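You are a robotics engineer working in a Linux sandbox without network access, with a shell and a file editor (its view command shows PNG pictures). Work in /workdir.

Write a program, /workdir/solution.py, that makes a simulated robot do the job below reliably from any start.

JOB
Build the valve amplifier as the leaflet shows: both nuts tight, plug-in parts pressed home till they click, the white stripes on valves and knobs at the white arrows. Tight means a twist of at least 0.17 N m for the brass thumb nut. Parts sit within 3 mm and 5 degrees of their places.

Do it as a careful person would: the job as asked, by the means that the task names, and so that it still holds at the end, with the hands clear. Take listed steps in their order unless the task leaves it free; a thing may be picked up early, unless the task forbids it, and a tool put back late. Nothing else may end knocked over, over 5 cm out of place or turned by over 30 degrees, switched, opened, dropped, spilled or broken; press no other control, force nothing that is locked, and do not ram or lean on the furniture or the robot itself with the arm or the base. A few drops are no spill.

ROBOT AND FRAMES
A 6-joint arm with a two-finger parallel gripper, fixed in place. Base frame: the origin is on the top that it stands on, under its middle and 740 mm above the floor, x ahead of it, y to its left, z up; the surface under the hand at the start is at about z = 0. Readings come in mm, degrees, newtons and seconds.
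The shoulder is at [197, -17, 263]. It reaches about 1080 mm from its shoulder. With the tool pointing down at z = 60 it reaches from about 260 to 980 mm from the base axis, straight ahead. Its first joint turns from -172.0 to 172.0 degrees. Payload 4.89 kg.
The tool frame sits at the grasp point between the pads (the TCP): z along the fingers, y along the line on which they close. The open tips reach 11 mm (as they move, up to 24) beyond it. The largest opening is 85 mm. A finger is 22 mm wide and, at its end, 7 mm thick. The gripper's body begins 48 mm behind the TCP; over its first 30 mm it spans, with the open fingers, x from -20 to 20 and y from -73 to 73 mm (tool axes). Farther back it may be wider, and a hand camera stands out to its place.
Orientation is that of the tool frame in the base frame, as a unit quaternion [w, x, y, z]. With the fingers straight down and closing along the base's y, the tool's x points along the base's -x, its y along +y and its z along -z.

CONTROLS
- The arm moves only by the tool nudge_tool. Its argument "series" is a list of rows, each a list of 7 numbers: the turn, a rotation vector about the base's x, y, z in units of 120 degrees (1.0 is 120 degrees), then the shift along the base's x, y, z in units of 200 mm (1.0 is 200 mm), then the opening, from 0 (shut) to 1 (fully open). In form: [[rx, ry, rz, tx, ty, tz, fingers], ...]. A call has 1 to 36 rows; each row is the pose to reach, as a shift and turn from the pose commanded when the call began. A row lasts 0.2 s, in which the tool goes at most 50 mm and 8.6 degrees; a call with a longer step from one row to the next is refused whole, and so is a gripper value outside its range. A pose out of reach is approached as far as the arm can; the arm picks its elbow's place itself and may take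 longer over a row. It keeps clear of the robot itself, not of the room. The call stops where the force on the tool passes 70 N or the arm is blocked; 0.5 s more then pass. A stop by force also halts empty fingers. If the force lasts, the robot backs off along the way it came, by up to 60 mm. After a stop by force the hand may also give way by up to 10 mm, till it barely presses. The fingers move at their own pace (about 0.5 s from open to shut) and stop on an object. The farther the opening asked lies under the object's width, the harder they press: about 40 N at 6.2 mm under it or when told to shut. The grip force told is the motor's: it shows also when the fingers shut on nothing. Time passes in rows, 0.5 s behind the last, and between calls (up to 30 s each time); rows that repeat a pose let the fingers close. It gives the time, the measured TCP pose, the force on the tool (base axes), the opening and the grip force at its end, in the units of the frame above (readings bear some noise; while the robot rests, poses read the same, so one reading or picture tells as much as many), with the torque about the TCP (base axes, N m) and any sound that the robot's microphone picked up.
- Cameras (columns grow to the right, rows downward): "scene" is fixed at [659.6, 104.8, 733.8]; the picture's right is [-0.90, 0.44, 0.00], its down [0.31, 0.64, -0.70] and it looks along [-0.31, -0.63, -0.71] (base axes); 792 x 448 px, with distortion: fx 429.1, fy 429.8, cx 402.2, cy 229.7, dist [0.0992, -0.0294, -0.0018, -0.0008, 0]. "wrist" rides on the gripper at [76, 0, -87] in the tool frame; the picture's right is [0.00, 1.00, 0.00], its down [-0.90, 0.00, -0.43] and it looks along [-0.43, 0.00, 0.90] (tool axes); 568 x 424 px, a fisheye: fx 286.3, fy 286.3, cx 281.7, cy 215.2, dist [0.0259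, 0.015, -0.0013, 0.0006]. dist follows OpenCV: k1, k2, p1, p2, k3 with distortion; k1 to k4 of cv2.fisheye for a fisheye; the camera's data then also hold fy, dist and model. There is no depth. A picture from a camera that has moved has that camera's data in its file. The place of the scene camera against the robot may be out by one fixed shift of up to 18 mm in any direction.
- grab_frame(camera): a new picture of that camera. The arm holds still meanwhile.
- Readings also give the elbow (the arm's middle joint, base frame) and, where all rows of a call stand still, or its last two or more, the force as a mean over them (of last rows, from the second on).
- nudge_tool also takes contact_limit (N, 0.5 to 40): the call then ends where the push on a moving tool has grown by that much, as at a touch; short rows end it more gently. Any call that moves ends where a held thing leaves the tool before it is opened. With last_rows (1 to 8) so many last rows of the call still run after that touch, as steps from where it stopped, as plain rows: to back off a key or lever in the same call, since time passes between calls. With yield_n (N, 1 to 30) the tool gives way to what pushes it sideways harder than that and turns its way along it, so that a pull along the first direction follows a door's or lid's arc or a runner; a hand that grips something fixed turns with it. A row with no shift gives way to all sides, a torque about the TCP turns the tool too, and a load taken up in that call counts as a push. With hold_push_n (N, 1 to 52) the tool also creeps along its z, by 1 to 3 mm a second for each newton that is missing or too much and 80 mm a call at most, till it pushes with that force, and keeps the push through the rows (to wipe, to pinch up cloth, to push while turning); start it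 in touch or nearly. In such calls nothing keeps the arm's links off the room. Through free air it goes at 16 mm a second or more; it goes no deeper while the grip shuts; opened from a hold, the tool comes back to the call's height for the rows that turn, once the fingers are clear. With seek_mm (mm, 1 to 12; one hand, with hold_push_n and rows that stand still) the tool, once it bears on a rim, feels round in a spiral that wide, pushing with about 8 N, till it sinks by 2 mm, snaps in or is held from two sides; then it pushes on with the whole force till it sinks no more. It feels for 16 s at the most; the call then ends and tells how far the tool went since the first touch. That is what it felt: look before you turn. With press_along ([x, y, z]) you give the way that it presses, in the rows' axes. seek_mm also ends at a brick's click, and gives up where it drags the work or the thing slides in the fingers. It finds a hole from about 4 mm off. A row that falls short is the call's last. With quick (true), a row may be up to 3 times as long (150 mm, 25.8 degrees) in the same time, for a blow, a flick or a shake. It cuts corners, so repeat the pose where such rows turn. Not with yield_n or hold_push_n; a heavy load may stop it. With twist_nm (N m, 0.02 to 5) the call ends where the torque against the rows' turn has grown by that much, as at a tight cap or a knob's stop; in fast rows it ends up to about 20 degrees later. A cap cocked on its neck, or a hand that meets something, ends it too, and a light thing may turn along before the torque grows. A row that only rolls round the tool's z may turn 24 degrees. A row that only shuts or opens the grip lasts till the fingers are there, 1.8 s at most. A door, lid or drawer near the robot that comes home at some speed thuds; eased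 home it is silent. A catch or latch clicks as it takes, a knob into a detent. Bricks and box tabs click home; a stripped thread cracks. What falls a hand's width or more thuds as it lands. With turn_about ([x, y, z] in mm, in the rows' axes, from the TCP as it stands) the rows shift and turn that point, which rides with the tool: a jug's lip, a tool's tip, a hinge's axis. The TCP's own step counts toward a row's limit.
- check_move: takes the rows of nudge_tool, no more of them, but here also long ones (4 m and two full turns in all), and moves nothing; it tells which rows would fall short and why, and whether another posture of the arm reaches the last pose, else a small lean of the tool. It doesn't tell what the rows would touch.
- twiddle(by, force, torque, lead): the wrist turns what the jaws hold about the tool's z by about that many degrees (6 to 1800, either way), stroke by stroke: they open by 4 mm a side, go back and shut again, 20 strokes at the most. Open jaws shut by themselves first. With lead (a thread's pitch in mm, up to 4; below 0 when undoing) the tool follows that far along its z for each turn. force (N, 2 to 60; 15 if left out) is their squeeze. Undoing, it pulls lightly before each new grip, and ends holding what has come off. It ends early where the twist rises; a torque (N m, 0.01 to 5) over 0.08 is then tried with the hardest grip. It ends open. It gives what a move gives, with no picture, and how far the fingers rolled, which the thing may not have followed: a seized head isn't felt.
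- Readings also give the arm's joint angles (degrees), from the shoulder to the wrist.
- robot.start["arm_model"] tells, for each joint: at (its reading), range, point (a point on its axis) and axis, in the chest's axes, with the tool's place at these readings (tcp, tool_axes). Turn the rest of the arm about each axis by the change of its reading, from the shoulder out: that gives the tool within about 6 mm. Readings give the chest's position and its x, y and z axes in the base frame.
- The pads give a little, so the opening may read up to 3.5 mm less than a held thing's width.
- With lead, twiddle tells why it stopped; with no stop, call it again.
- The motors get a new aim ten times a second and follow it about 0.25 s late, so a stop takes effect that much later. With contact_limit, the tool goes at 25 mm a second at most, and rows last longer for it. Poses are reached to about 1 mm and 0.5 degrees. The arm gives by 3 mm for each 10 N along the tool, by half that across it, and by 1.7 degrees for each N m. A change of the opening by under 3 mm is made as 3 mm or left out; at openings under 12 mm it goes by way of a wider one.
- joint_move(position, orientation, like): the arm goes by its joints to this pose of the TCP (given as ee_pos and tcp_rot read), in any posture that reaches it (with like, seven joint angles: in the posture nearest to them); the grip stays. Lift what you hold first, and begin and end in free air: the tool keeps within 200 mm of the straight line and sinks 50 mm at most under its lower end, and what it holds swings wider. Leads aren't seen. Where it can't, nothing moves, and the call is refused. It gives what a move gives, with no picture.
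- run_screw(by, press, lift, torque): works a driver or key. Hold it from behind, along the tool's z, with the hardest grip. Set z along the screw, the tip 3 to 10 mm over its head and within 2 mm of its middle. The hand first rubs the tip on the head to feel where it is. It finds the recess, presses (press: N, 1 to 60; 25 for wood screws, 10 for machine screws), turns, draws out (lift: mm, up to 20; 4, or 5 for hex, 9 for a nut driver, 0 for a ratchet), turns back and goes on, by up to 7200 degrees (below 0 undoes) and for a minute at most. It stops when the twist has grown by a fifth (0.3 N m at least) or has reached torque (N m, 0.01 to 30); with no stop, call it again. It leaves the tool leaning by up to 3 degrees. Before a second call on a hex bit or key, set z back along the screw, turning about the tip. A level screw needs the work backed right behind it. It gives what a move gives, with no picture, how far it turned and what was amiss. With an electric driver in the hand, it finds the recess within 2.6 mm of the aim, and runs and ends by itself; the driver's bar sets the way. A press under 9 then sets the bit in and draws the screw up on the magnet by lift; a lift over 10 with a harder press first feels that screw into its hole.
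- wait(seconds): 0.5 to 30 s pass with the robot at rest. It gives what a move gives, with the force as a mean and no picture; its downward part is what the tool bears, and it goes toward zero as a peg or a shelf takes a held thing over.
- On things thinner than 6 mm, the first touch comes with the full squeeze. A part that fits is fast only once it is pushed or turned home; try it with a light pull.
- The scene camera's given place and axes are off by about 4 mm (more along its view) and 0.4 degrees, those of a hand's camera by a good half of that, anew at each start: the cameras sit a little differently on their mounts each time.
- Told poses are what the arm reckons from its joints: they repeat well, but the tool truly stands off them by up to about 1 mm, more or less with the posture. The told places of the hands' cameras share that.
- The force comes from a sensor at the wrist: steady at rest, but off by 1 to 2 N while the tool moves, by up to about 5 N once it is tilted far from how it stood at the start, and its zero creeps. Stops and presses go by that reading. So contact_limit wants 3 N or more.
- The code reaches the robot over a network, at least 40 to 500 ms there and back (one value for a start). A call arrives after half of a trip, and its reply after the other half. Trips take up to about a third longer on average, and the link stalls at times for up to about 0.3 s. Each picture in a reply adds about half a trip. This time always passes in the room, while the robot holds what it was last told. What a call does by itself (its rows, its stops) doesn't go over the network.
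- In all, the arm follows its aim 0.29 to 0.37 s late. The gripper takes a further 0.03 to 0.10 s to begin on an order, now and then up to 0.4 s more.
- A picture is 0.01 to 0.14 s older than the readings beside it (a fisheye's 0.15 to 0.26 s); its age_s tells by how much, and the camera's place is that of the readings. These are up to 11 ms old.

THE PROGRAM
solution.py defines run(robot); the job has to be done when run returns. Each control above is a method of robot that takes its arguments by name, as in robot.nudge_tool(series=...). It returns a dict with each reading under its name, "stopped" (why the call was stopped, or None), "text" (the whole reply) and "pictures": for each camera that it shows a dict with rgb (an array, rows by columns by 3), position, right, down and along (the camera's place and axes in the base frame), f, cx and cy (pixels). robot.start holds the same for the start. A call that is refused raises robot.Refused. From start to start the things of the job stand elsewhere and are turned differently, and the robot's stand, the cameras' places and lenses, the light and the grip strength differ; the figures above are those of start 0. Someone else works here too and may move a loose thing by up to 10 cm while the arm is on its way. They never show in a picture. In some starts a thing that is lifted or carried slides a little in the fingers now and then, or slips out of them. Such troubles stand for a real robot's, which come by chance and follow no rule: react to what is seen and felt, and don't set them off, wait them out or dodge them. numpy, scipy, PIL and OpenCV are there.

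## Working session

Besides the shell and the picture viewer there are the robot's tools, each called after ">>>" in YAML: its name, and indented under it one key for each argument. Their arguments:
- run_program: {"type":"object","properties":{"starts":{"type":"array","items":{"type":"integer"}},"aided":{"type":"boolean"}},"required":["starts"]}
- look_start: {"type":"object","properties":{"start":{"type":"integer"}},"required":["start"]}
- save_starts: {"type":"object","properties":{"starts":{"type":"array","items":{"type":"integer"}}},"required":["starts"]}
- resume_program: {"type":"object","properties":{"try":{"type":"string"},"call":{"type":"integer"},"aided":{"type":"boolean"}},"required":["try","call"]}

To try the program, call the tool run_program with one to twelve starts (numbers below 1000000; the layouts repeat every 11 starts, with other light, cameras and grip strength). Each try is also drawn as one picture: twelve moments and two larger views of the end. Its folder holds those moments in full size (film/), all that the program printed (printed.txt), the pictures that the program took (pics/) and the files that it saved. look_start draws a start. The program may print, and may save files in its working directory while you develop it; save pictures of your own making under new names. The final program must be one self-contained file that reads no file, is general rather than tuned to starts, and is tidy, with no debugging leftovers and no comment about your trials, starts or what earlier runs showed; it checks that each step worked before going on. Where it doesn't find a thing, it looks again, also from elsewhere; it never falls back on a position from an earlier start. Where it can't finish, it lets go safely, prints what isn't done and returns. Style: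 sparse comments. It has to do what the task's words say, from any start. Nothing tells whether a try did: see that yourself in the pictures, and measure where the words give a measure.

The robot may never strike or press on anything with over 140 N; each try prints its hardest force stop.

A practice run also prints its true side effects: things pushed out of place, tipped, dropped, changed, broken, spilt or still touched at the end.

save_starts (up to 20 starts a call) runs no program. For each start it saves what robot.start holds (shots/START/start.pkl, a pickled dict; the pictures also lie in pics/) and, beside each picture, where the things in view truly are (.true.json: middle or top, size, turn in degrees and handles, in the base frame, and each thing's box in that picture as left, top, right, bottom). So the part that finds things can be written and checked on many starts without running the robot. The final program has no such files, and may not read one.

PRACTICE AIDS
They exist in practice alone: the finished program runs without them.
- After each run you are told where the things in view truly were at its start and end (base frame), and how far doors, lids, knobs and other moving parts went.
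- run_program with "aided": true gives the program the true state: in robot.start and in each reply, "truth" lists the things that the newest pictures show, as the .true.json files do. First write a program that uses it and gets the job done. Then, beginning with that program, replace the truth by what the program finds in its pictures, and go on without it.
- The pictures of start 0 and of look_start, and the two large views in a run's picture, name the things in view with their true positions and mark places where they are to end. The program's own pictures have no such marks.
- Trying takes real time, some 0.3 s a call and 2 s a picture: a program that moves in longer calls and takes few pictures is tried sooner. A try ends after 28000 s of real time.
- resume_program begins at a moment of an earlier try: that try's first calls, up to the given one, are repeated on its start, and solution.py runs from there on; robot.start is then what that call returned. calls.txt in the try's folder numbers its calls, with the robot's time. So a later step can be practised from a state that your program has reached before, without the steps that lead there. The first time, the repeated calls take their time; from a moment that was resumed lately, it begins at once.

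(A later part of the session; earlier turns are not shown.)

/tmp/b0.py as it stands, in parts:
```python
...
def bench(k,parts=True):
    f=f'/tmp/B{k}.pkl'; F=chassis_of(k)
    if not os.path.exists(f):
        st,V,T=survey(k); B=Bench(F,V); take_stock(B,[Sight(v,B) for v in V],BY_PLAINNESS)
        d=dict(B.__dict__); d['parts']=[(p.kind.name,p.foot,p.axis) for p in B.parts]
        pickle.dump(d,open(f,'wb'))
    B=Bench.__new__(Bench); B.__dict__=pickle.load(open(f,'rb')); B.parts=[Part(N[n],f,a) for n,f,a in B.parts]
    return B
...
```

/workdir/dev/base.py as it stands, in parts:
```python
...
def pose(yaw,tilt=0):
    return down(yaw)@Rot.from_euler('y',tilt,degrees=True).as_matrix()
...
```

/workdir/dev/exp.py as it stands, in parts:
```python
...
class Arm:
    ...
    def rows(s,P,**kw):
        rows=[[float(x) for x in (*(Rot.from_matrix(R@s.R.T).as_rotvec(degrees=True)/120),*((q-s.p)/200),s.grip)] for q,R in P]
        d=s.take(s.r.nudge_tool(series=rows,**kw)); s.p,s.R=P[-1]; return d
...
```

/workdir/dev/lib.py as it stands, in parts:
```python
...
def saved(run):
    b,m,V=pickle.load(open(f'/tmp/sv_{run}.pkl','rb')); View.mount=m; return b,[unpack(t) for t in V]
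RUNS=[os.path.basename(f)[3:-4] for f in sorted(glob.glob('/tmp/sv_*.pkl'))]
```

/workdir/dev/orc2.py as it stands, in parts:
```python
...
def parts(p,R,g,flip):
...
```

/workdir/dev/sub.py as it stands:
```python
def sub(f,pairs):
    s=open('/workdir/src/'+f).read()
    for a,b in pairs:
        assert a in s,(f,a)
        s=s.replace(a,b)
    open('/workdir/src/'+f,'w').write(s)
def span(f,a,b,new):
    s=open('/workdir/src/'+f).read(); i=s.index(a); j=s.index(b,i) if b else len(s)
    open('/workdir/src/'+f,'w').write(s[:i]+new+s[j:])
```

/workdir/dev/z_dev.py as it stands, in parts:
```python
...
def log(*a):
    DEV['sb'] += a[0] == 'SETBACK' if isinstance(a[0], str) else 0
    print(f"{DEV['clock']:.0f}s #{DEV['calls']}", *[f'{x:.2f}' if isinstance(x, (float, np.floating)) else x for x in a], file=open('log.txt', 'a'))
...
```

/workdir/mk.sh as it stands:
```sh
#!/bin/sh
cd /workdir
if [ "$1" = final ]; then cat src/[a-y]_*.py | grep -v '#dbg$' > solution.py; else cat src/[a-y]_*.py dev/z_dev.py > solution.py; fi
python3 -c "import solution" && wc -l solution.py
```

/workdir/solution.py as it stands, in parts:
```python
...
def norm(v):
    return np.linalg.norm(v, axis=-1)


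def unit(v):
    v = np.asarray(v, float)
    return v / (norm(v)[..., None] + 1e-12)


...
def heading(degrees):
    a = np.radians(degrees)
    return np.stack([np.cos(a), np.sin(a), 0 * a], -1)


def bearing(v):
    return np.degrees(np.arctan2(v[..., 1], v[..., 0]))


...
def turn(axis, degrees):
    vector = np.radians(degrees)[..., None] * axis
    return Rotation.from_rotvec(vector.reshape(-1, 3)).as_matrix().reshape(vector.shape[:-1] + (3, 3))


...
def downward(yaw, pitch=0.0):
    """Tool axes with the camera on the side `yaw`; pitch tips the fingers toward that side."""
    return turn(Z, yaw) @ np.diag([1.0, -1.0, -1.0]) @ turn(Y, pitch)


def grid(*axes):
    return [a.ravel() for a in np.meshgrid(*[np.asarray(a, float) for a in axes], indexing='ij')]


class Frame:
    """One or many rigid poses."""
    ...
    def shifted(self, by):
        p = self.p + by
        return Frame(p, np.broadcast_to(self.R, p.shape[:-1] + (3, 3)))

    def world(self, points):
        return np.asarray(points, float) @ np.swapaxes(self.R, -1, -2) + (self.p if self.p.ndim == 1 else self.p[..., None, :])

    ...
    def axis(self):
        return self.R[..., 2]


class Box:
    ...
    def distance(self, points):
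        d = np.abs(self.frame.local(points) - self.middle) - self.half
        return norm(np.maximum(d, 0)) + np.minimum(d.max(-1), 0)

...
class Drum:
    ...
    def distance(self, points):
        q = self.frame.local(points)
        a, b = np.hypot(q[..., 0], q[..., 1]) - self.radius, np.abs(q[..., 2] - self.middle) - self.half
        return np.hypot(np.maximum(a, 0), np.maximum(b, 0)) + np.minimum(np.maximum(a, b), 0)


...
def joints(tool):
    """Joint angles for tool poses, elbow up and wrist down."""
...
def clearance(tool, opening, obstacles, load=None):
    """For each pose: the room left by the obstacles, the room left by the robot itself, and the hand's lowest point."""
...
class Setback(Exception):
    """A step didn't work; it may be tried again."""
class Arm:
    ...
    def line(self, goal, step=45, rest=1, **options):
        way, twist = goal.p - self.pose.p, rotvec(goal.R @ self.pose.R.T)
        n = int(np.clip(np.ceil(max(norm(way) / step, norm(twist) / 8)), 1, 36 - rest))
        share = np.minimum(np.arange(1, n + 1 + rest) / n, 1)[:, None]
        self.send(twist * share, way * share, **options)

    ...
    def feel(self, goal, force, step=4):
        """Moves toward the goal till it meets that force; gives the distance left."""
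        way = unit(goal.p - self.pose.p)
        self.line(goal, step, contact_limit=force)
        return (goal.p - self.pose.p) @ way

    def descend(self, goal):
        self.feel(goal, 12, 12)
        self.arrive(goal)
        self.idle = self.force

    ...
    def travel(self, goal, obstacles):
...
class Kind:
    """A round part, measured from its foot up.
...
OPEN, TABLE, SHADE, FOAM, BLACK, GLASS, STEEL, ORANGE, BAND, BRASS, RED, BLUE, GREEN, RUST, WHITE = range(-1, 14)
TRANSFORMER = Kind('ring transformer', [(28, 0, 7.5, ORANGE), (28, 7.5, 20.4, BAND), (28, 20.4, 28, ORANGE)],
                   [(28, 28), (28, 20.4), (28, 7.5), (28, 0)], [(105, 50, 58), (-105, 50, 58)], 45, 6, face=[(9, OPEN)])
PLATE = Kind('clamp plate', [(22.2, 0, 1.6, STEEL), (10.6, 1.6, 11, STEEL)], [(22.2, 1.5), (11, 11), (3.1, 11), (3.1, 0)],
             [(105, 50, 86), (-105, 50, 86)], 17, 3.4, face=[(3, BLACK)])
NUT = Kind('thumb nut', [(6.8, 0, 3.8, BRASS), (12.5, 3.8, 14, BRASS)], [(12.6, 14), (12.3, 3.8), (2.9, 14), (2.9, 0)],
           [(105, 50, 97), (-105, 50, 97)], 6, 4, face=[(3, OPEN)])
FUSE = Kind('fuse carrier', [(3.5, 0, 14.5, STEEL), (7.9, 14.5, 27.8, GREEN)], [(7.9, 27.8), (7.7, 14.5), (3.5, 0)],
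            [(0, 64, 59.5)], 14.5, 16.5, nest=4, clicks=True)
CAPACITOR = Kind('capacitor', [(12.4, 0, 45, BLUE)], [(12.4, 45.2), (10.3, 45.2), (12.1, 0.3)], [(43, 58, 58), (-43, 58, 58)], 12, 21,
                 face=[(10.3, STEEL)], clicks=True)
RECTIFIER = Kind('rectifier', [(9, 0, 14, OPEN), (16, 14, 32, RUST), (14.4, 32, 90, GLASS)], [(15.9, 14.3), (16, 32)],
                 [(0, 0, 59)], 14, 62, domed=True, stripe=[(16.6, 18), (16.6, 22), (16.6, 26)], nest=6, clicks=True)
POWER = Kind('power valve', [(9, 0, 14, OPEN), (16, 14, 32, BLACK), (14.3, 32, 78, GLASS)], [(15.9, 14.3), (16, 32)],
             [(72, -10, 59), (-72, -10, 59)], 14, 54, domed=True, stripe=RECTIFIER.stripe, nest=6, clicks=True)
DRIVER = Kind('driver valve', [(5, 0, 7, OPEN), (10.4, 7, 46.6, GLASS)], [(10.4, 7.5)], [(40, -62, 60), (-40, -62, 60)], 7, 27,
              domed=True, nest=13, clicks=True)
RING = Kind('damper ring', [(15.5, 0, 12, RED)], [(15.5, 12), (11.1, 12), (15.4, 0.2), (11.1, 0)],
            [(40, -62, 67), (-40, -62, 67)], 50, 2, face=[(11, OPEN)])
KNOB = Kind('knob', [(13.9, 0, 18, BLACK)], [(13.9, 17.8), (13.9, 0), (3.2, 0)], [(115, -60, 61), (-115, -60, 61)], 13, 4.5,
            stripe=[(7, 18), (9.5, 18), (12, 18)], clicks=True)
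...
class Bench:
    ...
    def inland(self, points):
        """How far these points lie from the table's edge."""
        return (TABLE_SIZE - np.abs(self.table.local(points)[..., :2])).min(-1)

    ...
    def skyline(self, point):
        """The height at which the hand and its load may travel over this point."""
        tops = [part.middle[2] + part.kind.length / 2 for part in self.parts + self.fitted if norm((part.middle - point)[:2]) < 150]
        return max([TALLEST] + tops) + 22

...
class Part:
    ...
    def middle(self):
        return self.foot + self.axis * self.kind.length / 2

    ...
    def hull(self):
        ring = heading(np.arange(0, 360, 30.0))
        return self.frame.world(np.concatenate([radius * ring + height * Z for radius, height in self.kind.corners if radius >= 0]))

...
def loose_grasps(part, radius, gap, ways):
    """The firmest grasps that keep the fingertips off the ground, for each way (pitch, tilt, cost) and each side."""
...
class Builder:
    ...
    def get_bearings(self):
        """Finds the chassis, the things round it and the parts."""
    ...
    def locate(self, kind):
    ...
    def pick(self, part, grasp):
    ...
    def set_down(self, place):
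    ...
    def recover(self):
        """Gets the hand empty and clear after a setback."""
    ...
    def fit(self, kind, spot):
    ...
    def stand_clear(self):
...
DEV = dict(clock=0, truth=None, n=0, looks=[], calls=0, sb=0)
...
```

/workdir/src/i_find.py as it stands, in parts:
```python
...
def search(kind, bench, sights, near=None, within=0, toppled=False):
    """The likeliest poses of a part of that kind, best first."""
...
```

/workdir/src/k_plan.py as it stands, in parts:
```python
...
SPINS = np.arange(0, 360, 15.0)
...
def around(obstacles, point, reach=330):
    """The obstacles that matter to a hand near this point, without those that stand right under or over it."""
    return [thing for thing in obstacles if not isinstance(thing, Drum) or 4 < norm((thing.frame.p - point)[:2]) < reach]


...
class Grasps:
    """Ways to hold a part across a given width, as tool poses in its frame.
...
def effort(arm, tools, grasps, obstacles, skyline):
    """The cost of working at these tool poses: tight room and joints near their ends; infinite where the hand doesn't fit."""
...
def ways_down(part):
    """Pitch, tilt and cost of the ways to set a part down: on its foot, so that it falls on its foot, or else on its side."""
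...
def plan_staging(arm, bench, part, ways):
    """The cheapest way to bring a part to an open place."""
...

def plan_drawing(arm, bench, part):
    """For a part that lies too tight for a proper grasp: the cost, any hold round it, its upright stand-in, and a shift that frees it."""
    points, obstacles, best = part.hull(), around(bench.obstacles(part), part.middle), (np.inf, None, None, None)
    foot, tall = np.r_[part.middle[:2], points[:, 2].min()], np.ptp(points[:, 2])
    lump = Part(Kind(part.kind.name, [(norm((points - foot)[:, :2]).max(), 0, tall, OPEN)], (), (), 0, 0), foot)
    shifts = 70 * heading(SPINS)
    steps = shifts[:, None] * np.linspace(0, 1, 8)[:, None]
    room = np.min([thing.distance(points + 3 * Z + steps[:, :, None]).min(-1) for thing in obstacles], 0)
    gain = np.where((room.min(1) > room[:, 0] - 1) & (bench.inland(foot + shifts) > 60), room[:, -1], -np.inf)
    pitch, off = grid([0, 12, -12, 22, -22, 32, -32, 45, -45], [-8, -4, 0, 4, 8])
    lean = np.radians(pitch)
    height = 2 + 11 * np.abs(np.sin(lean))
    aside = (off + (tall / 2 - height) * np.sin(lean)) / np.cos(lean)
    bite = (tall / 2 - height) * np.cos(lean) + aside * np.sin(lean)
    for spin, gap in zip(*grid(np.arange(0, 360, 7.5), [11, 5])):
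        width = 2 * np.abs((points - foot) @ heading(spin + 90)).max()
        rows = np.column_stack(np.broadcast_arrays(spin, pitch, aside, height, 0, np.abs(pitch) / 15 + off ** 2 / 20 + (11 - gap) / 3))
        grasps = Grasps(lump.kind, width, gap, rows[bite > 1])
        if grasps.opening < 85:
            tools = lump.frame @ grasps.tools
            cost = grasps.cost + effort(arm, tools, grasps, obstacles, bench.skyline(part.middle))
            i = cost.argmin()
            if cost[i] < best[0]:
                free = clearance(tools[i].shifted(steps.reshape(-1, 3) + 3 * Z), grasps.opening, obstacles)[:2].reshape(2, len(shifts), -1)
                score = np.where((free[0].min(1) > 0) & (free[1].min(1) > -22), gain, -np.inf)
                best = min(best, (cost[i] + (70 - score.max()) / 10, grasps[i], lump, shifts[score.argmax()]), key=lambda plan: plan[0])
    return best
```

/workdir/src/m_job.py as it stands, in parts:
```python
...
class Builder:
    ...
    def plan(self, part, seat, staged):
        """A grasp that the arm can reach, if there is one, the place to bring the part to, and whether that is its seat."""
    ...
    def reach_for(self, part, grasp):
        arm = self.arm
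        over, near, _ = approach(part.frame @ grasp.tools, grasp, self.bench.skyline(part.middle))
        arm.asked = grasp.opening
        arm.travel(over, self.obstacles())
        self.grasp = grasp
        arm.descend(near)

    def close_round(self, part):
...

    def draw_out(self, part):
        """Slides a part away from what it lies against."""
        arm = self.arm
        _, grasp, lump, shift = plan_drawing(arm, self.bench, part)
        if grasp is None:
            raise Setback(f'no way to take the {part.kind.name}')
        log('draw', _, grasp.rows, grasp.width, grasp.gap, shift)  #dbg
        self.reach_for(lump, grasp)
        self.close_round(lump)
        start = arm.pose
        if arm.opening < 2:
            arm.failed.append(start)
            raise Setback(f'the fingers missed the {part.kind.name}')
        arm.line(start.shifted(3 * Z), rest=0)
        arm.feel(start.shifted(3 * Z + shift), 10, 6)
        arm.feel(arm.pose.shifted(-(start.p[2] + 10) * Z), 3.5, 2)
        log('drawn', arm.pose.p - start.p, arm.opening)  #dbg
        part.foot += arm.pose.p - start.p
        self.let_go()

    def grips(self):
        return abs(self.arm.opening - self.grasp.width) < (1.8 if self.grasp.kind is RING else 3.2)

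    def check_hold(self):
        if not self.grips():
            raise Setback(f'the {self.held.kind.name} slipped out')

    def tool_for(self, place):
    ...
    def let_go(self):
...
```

```bash
cd /workdir && ./mk.sh final; cat > /tmp/l2.py <<'EOF'
import glob,re,sys
import numpy as np
for f in sorted(glob.glob(f'/workdir/runs/{sys.argv[1]}*/log.txt')):
    L=open(f).read().split('\n'); print(f[14:26])
    for i,l in enumerate(L):
        if ' IN ' in l and re.search('fuse|capac|rectif|valve|knob',l):
            j=max(k for k in range(i) if ' plan True' in L[k]); rows=re.search(r'\[(.*?)\]',L[j])[1].split()
            P=np.array([[float(x) for x in re.findall(r'-?\d+\.\d*',m.split('pressed')[1])[:3]] for m in L[j:i] if 'pressed' in m]).reshape(-1,3)
            print('  ',l.split(' IN ')[1][:28].ljust(28),'pitch',rows[1].ljust(5),'n',len(P),'Fz',P[:,2].max(initial=0),'Fxy',np.hypot(P[:,0],P[:,1]).max(initial=0).round(1))
        if 'SETBACK' in l or 'HEARD' in l: print('  !',l[:150])
EOF
python3 /tmp/l2.py 034
```

```text
2018 solution.py
034_start300
  ! 296s #166 HEARD thud
  ! 296s #166 SETBACK the clamp plate slipped out | stopped in row 6: the held thing left the tool; the commanded pose is now the measured one [ 123.1 -76
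   fuse carrier -0.50 snap      pitch 0.    n 4 Fz 12.2 Fxy 2.9
  ! 795s #311 SETBACK the capacitor has been moved | None [ 276.  -694.4   78.6]
   capacitor 0.90 snap          pitch 0.    n 4 Fz 12.5 Fxy 2.3
   capacitor 0.60 snap          pitch 0.    n 4 Fz 13.1 Fxy 3.5
   rectifier 3.80 snap          pitch -10.  n 5 Fz 22.5 Fxy 3.3
   power valve 0.10 snap        pitch 0.    n 6 Fz 23.9 Fxy 3.9
   power valve -0.00 snap       pitch -10.  n 5 Fz 22.8 Fxy 4.7
   driver valve 0.10 snap       pitch 20.   n 5 Fz 21.5 Fxy 3.9
   driver valve 0.20 snap       pitch 32.   n 5 Fz 23.7 Fxy 3.7
   knob -0.00 snap              pitch 0.    n 5 Fz 18.5 Fxy 3.9
   knob 0.00 snap               pitch 0.    n 4 Fz 15.5 Fxy 4.1
034_start301
   fuse carrier -0.60 snap      pitch 0.    n 4 Fz 10.6 Fxy 2.9
   capacitor -0.10 snap         pitch 0.    n 5 Fz 14.6 Fxy 3.9
   capacitor -0.20 snap         pitch 0.    n 5 Fz 14.5 Fxy 4.6
   rectifier 0.20 snap          pitch 0.    n 7 Fz 26.1 Fxy 4.3
   power valve -0.01 snap       pitch -10.  n 7 Fz 24.2 Fxy 3.5
   power valve 0.00 snap        pitch -10.  n 7 Fz 25.4 Fxy 5.0
   driver valve -0.20 snap      pitch 0.    n 6 Fz 23.2 Fxy 4.9
   driver valve -0.20 snap      pitch -20.  n 7 Fz 25.4 Fxy 4.8
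   knob 0.00 snap               pitch 0.    n 4 Fz 15.9 Fxy 3.2
   knob 0.00 snap               pitch 0.    n 5 Fz 19.1 Fxy 3.7
034_start305
   fuse carrier -0.50 snap      pitch 0.    n 4 Fz 9.9 Fxy 2.8
   capacitor -0.30 snap         pitch 0.    n 5 Fz 13.0 Fxy 4.2
   capacitor -0.40 snap         pitch -20.  n 6 Fz 14.7 Fxy 4.2
   rectifier -0.00 snap         pitch 0.    n 7 Fz 24.8 Fxy 4.0
   power valve -0.07 snap       pitch -32.  n 6 Fz 21.7 Fxy 2.9
   power valve -0.02 snap       pitch -10.  n 7 Fz 22.7 Fxy 3.3
   driver valve 0.20 snap       pitch 0.    n 6 Fz 25.0 Fxy 4.8
   driver valve -1.89 snap      pitch 20.   n 5 Fz 24.7 Fxy 4.3
  ! 1416s #608 HEARD thud
  ! 1416s #608 SETBACK the damper ring slipped out | stopped in row 6: the held thing left the tool; the commanded pose is now the measured one [ 373.3 -3
   knob 0.00 snap               pitch 0.    n 4 Fz 14.0 Fxy 5.2
   knob 0.30 snap               pitch 0.    n 5 Fz 18.3 Fxy 4.2
034_start308
  ! 536s #216 SETBACK the thumb nut has been moved | None [ 238.1 -786.1   48.2]
   fuse carrier -0.20 snap      pitch 10.   n 5 Fz 12.6 Fxy 2.5
   capacitor 0.20 snap          pitch -10.  n 5 Fz 13.3 Fxy 3.5
   capacitor -0.40 snap         pitch 0.    n 6 Fz 15.6 Fxy 3.5
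   rectifier 0.00 snap          pitch -32.  n 7 Fz 23.7 Fxy 2.8
   power valve 0.30 snap        pitch -10.  n 7 Fz 23.7 Fxy 4.4
   power valve -0.02 snap       pitch -10.  n 7 Fz 22.8 Fxy 2.6
   driver valve 0.10 snap       pitch 0.    n 6 Fz 23.0 Fxy 4.3
   driver valve 0.10 snap       pitch 10.   n 6 Fz 22.8 Fxy 4.4
   knob 0.00 snap               pitch 0.    n 5 Fz 19.4 Fxy 3.6
   knob 0.20 snap               pitch 10.   n 5 Fz 18.1 Fxy 3.6
```

```bash
cd /workdir && grep -n "IN rectifier" runs/034_start300/log.txt; n=$(grep -n "IN rectifier" runs/034_start300/log.txt | cut -d: -f1); sed -n "$((n-32)),$((n+4))p" runs/034_start300/log.txt | cut -c1-170; ls runs/034_start300/film
```

```text
284:1075s #474 IN rectifier 3.80 snap
1004s #431 grip 30.10 [ 1.5  0.  -0.8] [-0.11  0.18 -0.06] 29.40
1016s #436 hold <recti [ 101.6 -637.6   70. ] s5.2> change [ 0.  -0.  -4.2] None
1019s #437 set down -3.81 [-1.7 -1.3  1. ]
1033s #444    rival [0. 0. 1.] 4.05 0.44 0.00 -5.80
1033s #444    rival [-0.96  0.25  0.09] 0.29 0.19 0.00 -0.63
1033s #444    rival [ 0.96 -0.26 -0.07] -0.23 0.23 0.36 0.18
1033s #444 study <recti [ 100.8 -637.    52.2] s4.1> [3.6, 4.2]
1033s #444 stripe 75.35
1033s #444 plan True 2.08 [345.   -10.    -1.97  63.91   0.     0.  ] 13 [ 302.32 -436.13   59.  ] [-96.89  34.47 106.36 150.06  93.85  22.45] [ -79.17   17.51  115.76  1
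1038s #448 shown 1.00
1038s #448 near <recti [ 101.1 -637.7   52.2] s4.1> [ 0.3  -0.63  0.  ] 3.31 0.44
1047s #454 grip 30.10 [ 0.7  0.3 -0.3] [-0.62  0.02  0.38] 29.70
1057s #459 local [-0.06 -0.11  0.01] 0.11 0.99
1060s #461    stripe seen -0.58
1060s #461 hold <recti [ 303.  -435.6  136.8] s4.1> change [-0.23 -0.52 -0.  ] (np.float64(-94.1), np.float64(-94.4))
1060s #461 local [-0.05  0.03  0.01] 0.05 0.90
1066s #465   at [ 0.05 -0.18  5.4 ] [-0.7 -1.   0.2]  STOP
1067s #466   at [ 0.05 -0.28  5.4 ] [-0.8 -1.7  1.1]  STOP
1067s #467    stripe seen -0.88
1067s #467   error 0.29 <recti [ 302.3 -436.5  116.6] s4.1> False
1067s #467   at [ 0.04 -0.28  5.4 ] [-0.8 -1.7  1.1]  STOP
1069s #468   pressed [-1.4 -1.4  5.6] 
1069s #468   at [ 0.24 -0.08  5.3 ] [-1.5 -1.9  4.5]  
1070s #469   pressed [ 0.7 -0.1  8.3] 
1070s #469   at [-0.36 -0.28  5.3 ] [ 0.6 -0.6  7.2]  
1071s #470   pressed [-1.2  0.  13.8] 
1071s #470   at [ 0.04 -0.28  5.2 ] [-1.3 -0.5 12.7]  
1073s #471   pressed [-0.2  0.5 18.5] 
1073s #471   at [-0.16 -0.28  5.1 ] [-0.3  0.  17.4]  
1074s #472   pressed [-0.7  3.2 22.5] snap
1075s #474    stripe seen 0.16
1075s #474   error 0.20 <recti [ 302.2 -436.2  115. ] s4.1> True
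1075s #474 IN rectifier 3.80 snap
1081s #479 front 0.07 -94.12 <recti [ 302.3 -436.1  111.2] s0.0> 4.62
1081s #480 after <recti [ 302.4 -435.8  111.6] s0.0> [0.08 0.42 0.36] 0.48 0.17 want y -94.13
1096s #486    rival [-0.13 -0.99 -0.01] 3.66 0.50 0.00 -5.16
1096s #486    rival [0.11 0.99 0.05] 1.26 0.31 0.00 -2.09
00_0s.png
01_66s.png
02_110s.png
03_168s.png
04_235s.png
05_333s.png
06_513s.png
07_772s.png
08_1064s.png
09_1313s.png
10_1536s.png
11_1713s.png
```

View /workdir/runs/034_start300/film.png

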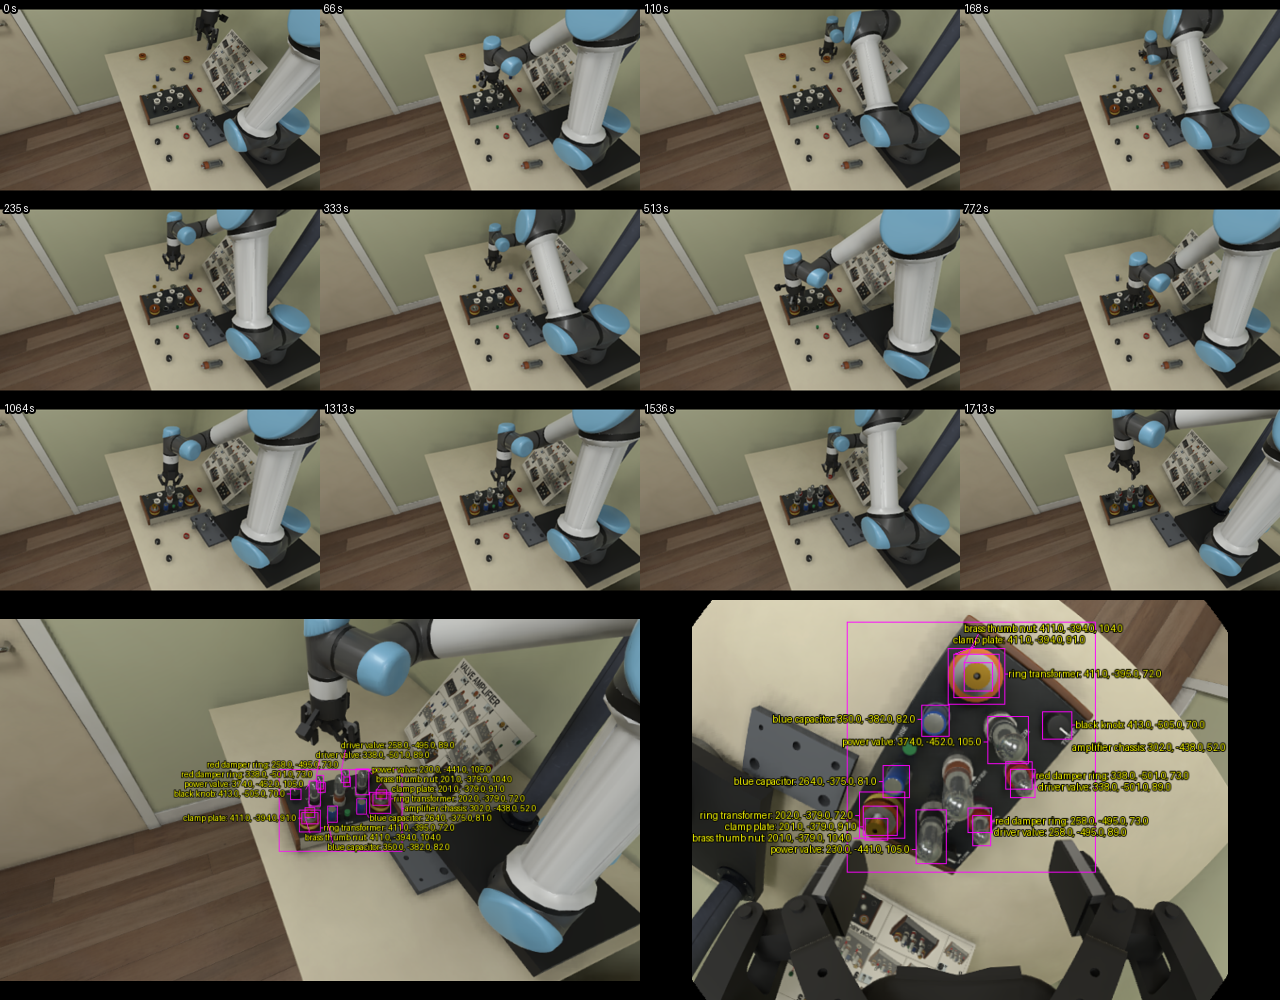

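```bash
cd /workdir && grep -l "fell short (stopped in row 8: the held" runs/*/printed.txt; grep -H "SETBACK.*held thing left" runs/*/log.txt | sed 's/the commanded pose is now the measured one//' | cut -c1-200; cat dev/x_subset.py dev/x_topple.py
```

```text
runs/028_start107/printed.txt
runs/017_start3/log.txt:1078s #481 SETBACK the power valve slipped out | stopped in row 4: the held thing left the tool;  [   9.3 -255.7   56.3]
runs/017_start3/log.txt:1360s #653 SETBACK the damper ring slipped out | stopped in row 5: the held thing left the tool;  [ 103.  -637.   152.7]
runs/017_start6/log.txt:221s #109 SETBACK the ring transformer slipped out | stopped in row 6: the held thing left the tool;  [ 124.3 -770.6  156.1]
runs/019_start18/log.txt:634s #256 SETBACK the thumb nut slipped out | stopped in row 6: the held thing left the tool;  [524.7 -97.1 157.9]
runs/020_start18/log.txt:329s #162 SETBACK the thumb nut slipped out | stopped in row 4: the held thing left the tool;  [545.4 542.5 124. ]
runs/021_start18/log.txt:332s #165 SETBACK the clamp plate slipped out | stopped in row 4: the held thing left the tool;  [ 380.2 -196.2   47.1]
runs/021_start18/log.txt:665s #275 SETBACK the thumb nut slipped out | stopped in row 6: the held thing left the tool;  [525.  -97.6 158.7]
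runs/023_start34/log.txt:253s #114 SETBACK the clamp plate slipped out | stopped in row 4: the held thing left the tool;  [ 226.  -902.9   48.8]
runs/028_start107/log.txt:714s #103 SETBACK the thumb nut slipped out | stopped in row 5: the held thing left the tool;  [ 215.5 -725.7  134.6]
runs/028_start107/log.txt:830s #158 SETBACK the arm fell short (stopped in row 8: the held thing left the tool; ) | stopped in row 8: the held thing left the tool; the commanded pose is now the measur
runs/034_start300/log.txt:296s #166 SETBACK the clamp plate slipped out | stopped in row 6: the held thing left the tool;  [ 123.1 -767.5  157.5]
runs/034_start305/log.txt:1416s #608 SETBACK the damper ring slipped out | stopped in row 6: the held thing left the tool;  [ 373.3 -352.7  166.4]

def _run(robot):
    b = Builder(robot); b.get_bearings()
    key = min(SUBSETS, key=lambda p: norm(np.subtract(p, b.bench.chassis.p[:2])))
    for kind, i, off in SUBSETS[key]:
        real = b.lower
        def lower(place, gap):
            view = real(place, gap)
            if off and place.p[2] > 30: b.held = b.held.moved(Frame(b.held.foot, turn(b.held.axis, float(off))) @ Frame(-b.held.foot))
            return view
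        b.lower = lower
        if off > 10:
            press = b.press_in_line
            b.press_in_line = lambda seat: (b.press(seat), press(seat))
        try: b.fit(kind, kind.seats[i])
        except Setback as e: log('GAVE UP', e)
        b.lower = real; b.__dict__.pop('press_in_line', None)
    b.stand_clear()
SUBSETS = {(548, 317): [(FUSE, 0, 0), (KNOB, 0, 12)], (412, -522): [(POWER, 0, 0), (POWER, 1, 12)],
           (627, 142): [(TRANSFORMER, 0, 0), (PLATE, 0, 0), (NUT, 0, 0)], (300, -553): [(RECTIFIER, 0, 8), (DRIVER, 0, 0), (RING, 0, 0), (KNOB, 0, 8)]}
def topple(b, part, ways):
    cost, grasp, place = plan_staging(b.arm, b.bench, part, ways)
    log('topple', part.kind.name, cost, grasp and grasp.rows, grasp and grasp.width, place and place.p)
    if grasp is None: raise Setback('no plan')
    b.pick(part, grasp); b.set_down(place)
    return b.bench.parts[-1]
def photos(b, part, tag):
    views = []
    for slant, d in ((27, 190),) * 3 + ((28, 310),) * 2:
        views.append(b.look_at(part.middle, slant, d, views, without=part))
        log('PHOTO', tag, part.kind.name, part.middle, part.axis, [(t['name'], t['centre'], t['tilt']) for t in DEV['truth'] if norm(t['centre'] - part.middle) < 50])
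    return views
def _run(robot):
    b = Builder(robot); b.get_bearings()
    y = round(robot.start['ee_pos'][0])
    for kind in {129: (NUT, KNOB), 98: (PLATE, CAPACITOR), 269: (FUSE, DRIVER), 140: (TRANSFORMER, RING, POWER)}[y]:
        try:
            part = b.locate(kind)
            if kind is PLATE:
                part = topple(b, part, [(p, t, 0) for p in (46, -46, 40, -40) for t in (104, 110)]); part.axis = -Z; part.foot[2] = 11
                photos(b, part, 'down'); continue
            part = topple(b, part, [(p, 90, 0) for p in (42, -42, 32, -32, 52, -52)])
            views = photos(b, part, 'side')
            if kind in (NUT, KNOB, CAPACITOR, FUSE):
                sights = [b.sight(v, part) for v in views]
                seen = max(search(kind, b.bench, sights, part.middle, 60, True), key=lambda p: p.score + p.axis @ part.axis)
                seen, _ = trace(seen, views[:3], TUMBLE, (3, 1.5)); log('seen', show(seen), _)
                b.bench.parts.remove(part); b.bench.parts.append(seen)
                part = topple(b, seen, [(p, 180, 0) for p in (132, -132, 140, -140, 148, -148)])
                photos(b, part, 'down')
        except Setback as e:
            log('SETBACK', e); b.recover()
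    b.stand_clear()
```

```bash
cd /workdir && cp -r src /tmp/src_c && cp solution.py dev/final_c.py && cat > /tmp/e2.py <<'EOF'
exec(open('/workdir/dev/sub.py').read())
span('k_plan.py',"def plan_drawing",None,'''def rough_holds(part, lump):
    """Holds round a part, on its upright stand-in; for a lying one also the shut fingers on top of it."""
    points, half = part.hull() - lump.foot, lump.kind.length / 2
    pitch, off = grid([0, 12, -12, 22, -22, 32, -32, 45, -45], [-8, -4, 0, 4, 8])
    sin, cos = np.sin(np.radians(pitch)), np.cos(np.radians(pitch))
    height = 2 + 11 * np.abs(sin)
    aside = (off + (half - height) * sin) / cos
    for spin, gap in zip(*grid(np.arange(0, 360, 7.5), [11, 5])):
        rows = np.column_stack(np.broadcast_arrays(spin, pitch, aside, height, 0, np.abs(pitch) / 15 + off ** 2 / 20 + (11 - gap) / 3))
        yield Grasps(lump.kind, 2 * np.abs(points @ heading(spin + 90)).max(), gap, rows[(half - height) * cos + aside * sin > 1])
    for spin in bearing(part.axis) + np.array([90, -90]) if abs(part.axis[2]) < 0.3 else ():
        rows = np.column_stack(np.broadcast_arrays(spin, pitch, off * cos - half * sin, half * (1 + cos) + off * sin, 0, 25 + np.abs(pitch) / 5))
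        yield Grasps(lump.kind, 0, 0, rows[(off == 4 * np.sign(pitch)) & (np.abs(pitch) < 40)])


def plan_drawing(arm, bench, part):
    """For a part that lies too tight for a proper grasp: the cost, a rough hold, its upright stand-in, and a shift that frees it."""
    points, obstacles, best = part.hull(), around(bench.obstacles(part), part.middle), (np.inf, None, None, None)
    foot = np.r_[part.middle[:2], points[:, 2].min()]
    lump = Part(Kind(part.kind.name, [(norm((points - foot)[:, :2]).max(), 0, np.ptp(points[:, 2]), OPEN)], (), (), 0, 0), foot)
    shifts = 70 * heading(SPINS)
    steps = shifts[:, None] * np.linspace(0, 1, 8)[:, None]
    room = np.min([thing.distance(points + 3 * Z + steps[:, :, None]).min(-1) for thing in obstacles], 0)
    gain = np.where((room.min(1) > room[:, 0] - 1) & (bench.inland(foot + shifts) > 60), room[:, -1], -np.inf)
    for grasps in rough_holds(part, lump):
        if grasps.opening < 85:
            tools = lump.frame @ grasps.tools
            cost = grasps.cost + effort(arm, tools, grasps, obstacles, bench.skyline(part.middle))
            i = cost.argmin()
            if cost[i] < best[0]:
                free = clearance(tools[i].shifted(steps.reshape(-1, 3) + 3 * Z), grasps.opening, obstacles)[:2].reshape(2, len(shifts), -1)
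                score = np.where((free[0].min(1) > 0) & (free[1].min(1) > -22), gain, -np.inf)
                score -= np.abs(shifts @ part.axis) * (grasps.width == 0)
                best = min(best, (cost[i] + (70 - score.max()) / 10, grasps[i], lump, shifts[score.argmax()]), key=lambda plan: plan[0])
    return best
''')
span('m_job.py',"    def draw_out","    def grips",'''    def draw_out(self, part):
        """Slides a part away from what it lies against, or rolls it under the fingertips."""
        arm = self.arm
        _, grasp, lump, shift = plan_drawing(arm, self.bench, part)
        if grasp is None:
            raise Setback(f'no way to take the {part.kind.name}')
        log('draw', _, grasp.rows, grasp.width, grasp.gap, shift)  #dbg
        self.reach_for(lump, grasp)
        self.close_round(lump)
        start = arm.pose
        if grasp.width == 0:
            arm.feel(start.shifted(-9 * Z), 3.5, 2)
            log('touch', arm.pose.p - start.p, arm.stopped)  #dbg
            arm.line(arm.pose.shifted(26 * unit(shift)), 2, rest=2, hold_push_n=5, press_along=[0, 0, -1])
            part.foot += 13 * unit(shift)
        elif arm.opening < 2:
            arm.failed.append(start)
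            raise Setback(f'the fingers missed the {part.kind.name}')
        else:
            arm.line(start.shifted(3 * Z), rest=0)
            arm.feel(start.shifted(3 * Z + shift), 10, 6)
            arm.feel(arm.pose.shifted(-(start.p[2] + 10) * Z), 3.5, 2)
            part.foot += arm.pose.p - start.p
        log('drawn', arm.pose.p - start.p, arm.opening)  #dbg
        self.let_go()

''')
EOF
python3 /tmp/e2.py; ./mk.sh; ls /tmp/sv_*.pkl | head -20; cat > /tmp/t9.py <<'EOF'
exec(open('/workdir/dev/lib.py').read()); log=lambda *a:None
class A: failed=[]; shunned=Arm.shunned
for run in RUNS[:4]:
    b,V=saved(run); arm=A(); ch=b.chassis
    spots=[('ch+y',ch.world([0,93,0]),ch.R[:,1]),('ch-y',ch.world([40,-98,0]),-ch.R[:,1]),('ch+x',ch.world([158,0,0]),ch.R[:,0]),('ped-y',np.array([0,-215.,0]),-Y),('ped+y',np.array([0,132.,0]),Y),('ped+x',np.array([148.,-100,0]),X)]
    if b.foam: spots+=[('foam',b.foam.world([0,58.5,0]),b.foam.R[:,1]),('foam',b.foam.world([0,-58.5,0]),-b.foam.R[:,1])]
    if b.leaflet: f=b.leaflet.frame; spots+=[('leaf',f.world([0,b.leaflet.middle[1],0])*[1,1,0],unit(f.R[:,0]*[1,1,0]))]
    keep=list(b.parts)
    for name,p,n in spots:
        ax=unit(np.cross(Z,n)-0.02*Z); part=Part(POWER,p+16*n+15.3*Z-46*ax,ax)
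        b.parts=[q for q in keep if norm(q.middle-part.middle)>90]+[part]
        if b.inland(part.middle)<30: continue
        c=plan_staging(arm,b,part,ways_down(part))[0]; d=plan_drawing(arm,b,part)
        print(run,name,round(c,1),round(d[0],1),d[1] and (d[1].rows,d[1].width),None if d[1] is None else round(unit(d[3])@n,2))
EOF
python3 /tmp/t9.py
```

```text
2101 solution.py
/tmp/sv_021_start16.pkl
/tmp/sv_021_start18.pkl
/tmp/sv_021_start19.pkl
/tmp/sv_021_start24.pkl
/tmp/sv_023_start25.pkl
/tmp/sv_023_start26.pkl
/tmp/sv_023_start33.pkl
/tmp/sv_023_start34.pkl
/tmp/sv_024_start28.pkl
/tmp/sv_024_start31.pkl
/tmp/sv_024_start32.pkl
/tmp/sv_024_start44.pkl
/tmp/sv_025_start100.pkl
/tmp/sv_025_start101.pkl
/tmp/sv_025_start102.pkl
/tmp/sv_025_start103.pkl
/tmp/sv_025_start104.pkl
/tmp/sv_025_start105.pkl
/tmp/sv_025_start106.pkl
/tmp/sv_025_start107.pkl
021_start16 ch+y inf 33.0 (array([-183.97,    0.  ,    0.  ,   32.35,    0.  ,   25.  ]), 0) 1.0
021_start16 ch-y inf 29.7 (array([176.03,   0.  ,   0.  ,  32.35,   0.  ,  25.  ]), 0) 1.0
021_start16 ch+x inf 42.6 (array([86.03,  0.  ,  0.  , 32.35,  0.  , 25.  ]), 0) 0.07
021_start16 ped-y inf inf None None
021_start16 ped+x inf inf None None
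021_start16 foam 8.9 36.0 (array([-179.  ,   22.  ,   -2.35,   32.67,    0.  ,   29.4 ]), 0) 0.97
021_start16 foam 9.0 25.3 (array([181.  ,   0.  ,   0.  ,  32.35,   0.  ,  25.  ]), 0) 1.0
021_start16 leaf 13.9 31.7 (array([  0.  , -12.  ,  -0.55,  32.83,   0.  ,  27.4 ]), 0) 1.0
021_start18 ch+y inf 29.7 (array([-145.78,    0.  ,    0.  ,   32.35,    0.  ,   25.  ]), 0) 1.0
021_start18 ch-y inf 34.9 (array([214.22,   0.  ,   0.  ,  32.35,   0.  ,  25.  ]), 0) 1.0
021_start18 ch+x inf 30.1 (array([-235.78,    0.  ,    0.  ,   32.35,    0.  ,   25.  ]), 0) 1.0
021_start18 ped+y inf inf None None
021_start18 ped+x inf inf None None
021_start18 foam 10.4 25.4 (array([-224.  ,    0.  ,    0.  ,   32.35,    0.  ,   25.  ]), 0) 1.0
021_start18 foam 24.2 25.3 (array([136.  ,   0.  ,   0.  ,  32.35,   0.  ,  25.  ]), 0) 1.0
021_start18 leaf 12.6 25.3 (array([-30.  ,   0.  ,   0.  ,  32.35,   0.  ,  25.  ]), 0) 1.0
021_start19 ch+y inf 29.6 (array([85.75,  0.  ,  0.  , 32.35,  0.  , 25.  ]), 0) 1.0
021_start19 ch-y inf 29.6 (array([85.75,  0.  ,  0.  , 32.35,  0.  , 25.  ]), 0) 1.0
021_start19 ch+x inf 29.8 (array([-184.25,    0.  ,    0.  ,   32.35,    0.  ,   25.  ]), 0) 1.0
021_start19 ped-y inf inf None None
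021_start19 ped+x inf inf None None
021_start19 foam inf inf None None
021_start19 foam 9.0 28.3 (array([174.  ,  12.  ,   0.55,  32.83,   0.  ,  27.4 ]), 0) 0.99
021_start19 leaf 14.2 28.0 (array([ -3.  , -12.  ,  -0.55,  32.83,   0.  ,  27.4 ]), 0) 1.0
021_start24 ch+y inf 32.3 (array([-93.99,   0.  ,   0.  ,  32.35,   0.  ,  25.  ]), 0) 1.0
021_start24 ch-y inf 29.7 (array([266.01,   0.  ,   0.  ,  32.35,   0.  ,  25.  ]), 0) 1.0
021_start24 ch+x inf 42.6 (array([-183.99,    0.  ,    0.  ,   32.35,    0.  ,   25.  ]), 0) 0.07
021_start24 ped+y inf inf None None
021_start24 ped+x inf inf None None
021_start24 foam 9.2 27.8 (array([-92.  ,  12.  ,   0.55,  32.83,   0.  ,  27.4 ]), 0) 1.0
021_start24 foam 9.2 25.4 (array([268.  ,   0.  ,   0.  ,  32.35,   0.  ,  25.  ]), 0) 1.0
021_start24 leaf 14.3 27.7 (array([-265.  ,    0.  ,    0.  ,   32.35,    0.  ,   25.  ]), 0) 1.0
```

```bash
cd /workdir && cat > dev/x_drop.py <<'EOF'

class Done(Exception): pass
def only(b, part):
    twins = [p for p in b.bench.parts if p.kind is part.kind and p is not part]
    for p in twins: b.bench.parts.remove(p); b.bench.fitted.append(p)
    return len(b.bench.fitted)
def trial(b, kind, mess):
    log('=== TRIAL', kind.name, mess.__name__); n0 = DEV['calls']; DEV['sb'] = 0
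    real_plan = b.plan
    def plan(part, seat, staged):
        out = real_plan(part, seat, staged)
        if out[2]: raise Done
        return out
    try:
        part = b.locate(kind); only(b, part)
        try: mess(b, part)
        except Setback as e:
            log('mess:', e)
            with suppress(Setback): b.recover()
        b.plan = plan
        b.fit(kind, kind.seats[0])
    except Done: log('=== OK', kind.name, DEV['calls'] - n0)
    except Setback as e: log('=== FAILED', kind.name, e, [(t['name'], t['centre'], t['tilt']) for t in DEV['truth'] if kind.name[:5] in t['name']])
    b.__dict__.pop('plan', None)
    b.bench.parts += b.bench.fitted; b.bench.fitted = []
def drop(b, part):
    grasp, place, direct = b.plan(part, b.bench.chassis @ Frame(part.kind.seats[0], turn(Z, -90.0)), 0)
    if grasp is None: raise Setback('no grasp')
    b.pick(part, grasp)
    b.arm.asked = grasp.width + 5; b.arm.line(b.arm.pose.shifted(np.array([3., 3, 20])), 10, rest=2)
    raise Setback('dropped')
def wall(b, part):
    bench, arm, ch = b.bench, b.arm, b.bench.chassis
    if part.upright:
        cost, grasp, place = plan_staging(arm, bench, part, [(p, 90, 0) for p in (42, -42, 32, -32, 52, -52)])
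        b.pick(part, grasp); b.set_down(place); part = b.locate(part.kind)
    grasps = loose_grasps(part, 14.3, 7, [(92, 90, 0), (-92, 90, 0), (82, 90, 0), (-82, 90, 0)])
    take = grasps.cost + effort(arm, part.frame @ grasps.tools, grasps, around(bench.obstacles(part), part.middle), 128)
    grasp = grasps[take.argmin()]; options = []
    for p, n in [((x, 93, 0), Y) for x in (-90, 0, 90)] + [((x, -98, 0), -Y) for x in (-90, 0, 90)] + [((158, 0, 0), X), ((-157, 0, 0), -X)]:
        p, n = ch.world(p), ch.R @ n
        for s in (90, -90):
            place = Frame(p + 42 * n, turn(Z, bearing(n) + s - bearing(part.axis))) @ Frame(-part.middle * [1, 1, 0]) @ part.frame
            room = min(t.distance((p + 80 * n + 15 * Z)[None])[0] for t in bench.obstacles(part))
            options.append((effort(arm, (place @ grasp.tools)[None], grasp, around(bench.obstacles(part), p), 128)[0] + max(70 - room, 0) + max(140 - bench.inland(p), 0), place, p, n))
    _, place, p, n = min(options, key=lambda o: o[0]); log('wall', _, p, n)
    b.pick(part, grasp); b.set_down(place)
    arm.asked = 0
    tool = min([Frame(p + 75 * n + 31 * Z, downward(bearing(n) + s)) for s in (0, 180, 90, -90)], key=lambda t: -min(clearance(t[None], 0, [])[1, 0], 20) + abs(joints(t)[5]) / 100)
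    arm.travel(tool.shifted(140 * Z), b.obstacles()); arm.descend(tool)
    arm.feel(tool.shifted(-45 * n), 4, 1.5); log('pushed', (arm.pose.p - p) @ n)
    arm.line(arm.pose.shifted(5 * n)); arm.line(arm.pose.shifted(150 * Z), 25)
    bench.parts[-1].foot -= 26 * n
def _run(robot):
    b = Builder(robot); b.get_bearings()
    seed = int(abs(b.bench.chassis.p[0]) // 7 + abs(b.bench.chassis.p[1]) // 7)
    order = [RECTIFIER, FUSE, POWER, CAPACITOR, DRIVER, NUT, KNOB, PLATE, RING, TRANSFORMER]
    order = order[seed % 10:] + order[:seed % 10]
    if seed % 3 == 0: trial(b, POWER, wall)
    for kind in order:
        if DEV['calls'] < 560: trial(b, kind, drop)
    b.stand_clear()
EOF
./mk.sh && cat dev/x_drop.py >> solution.py && python3 -c "import solution"
```

```text
2101 solution.py
```

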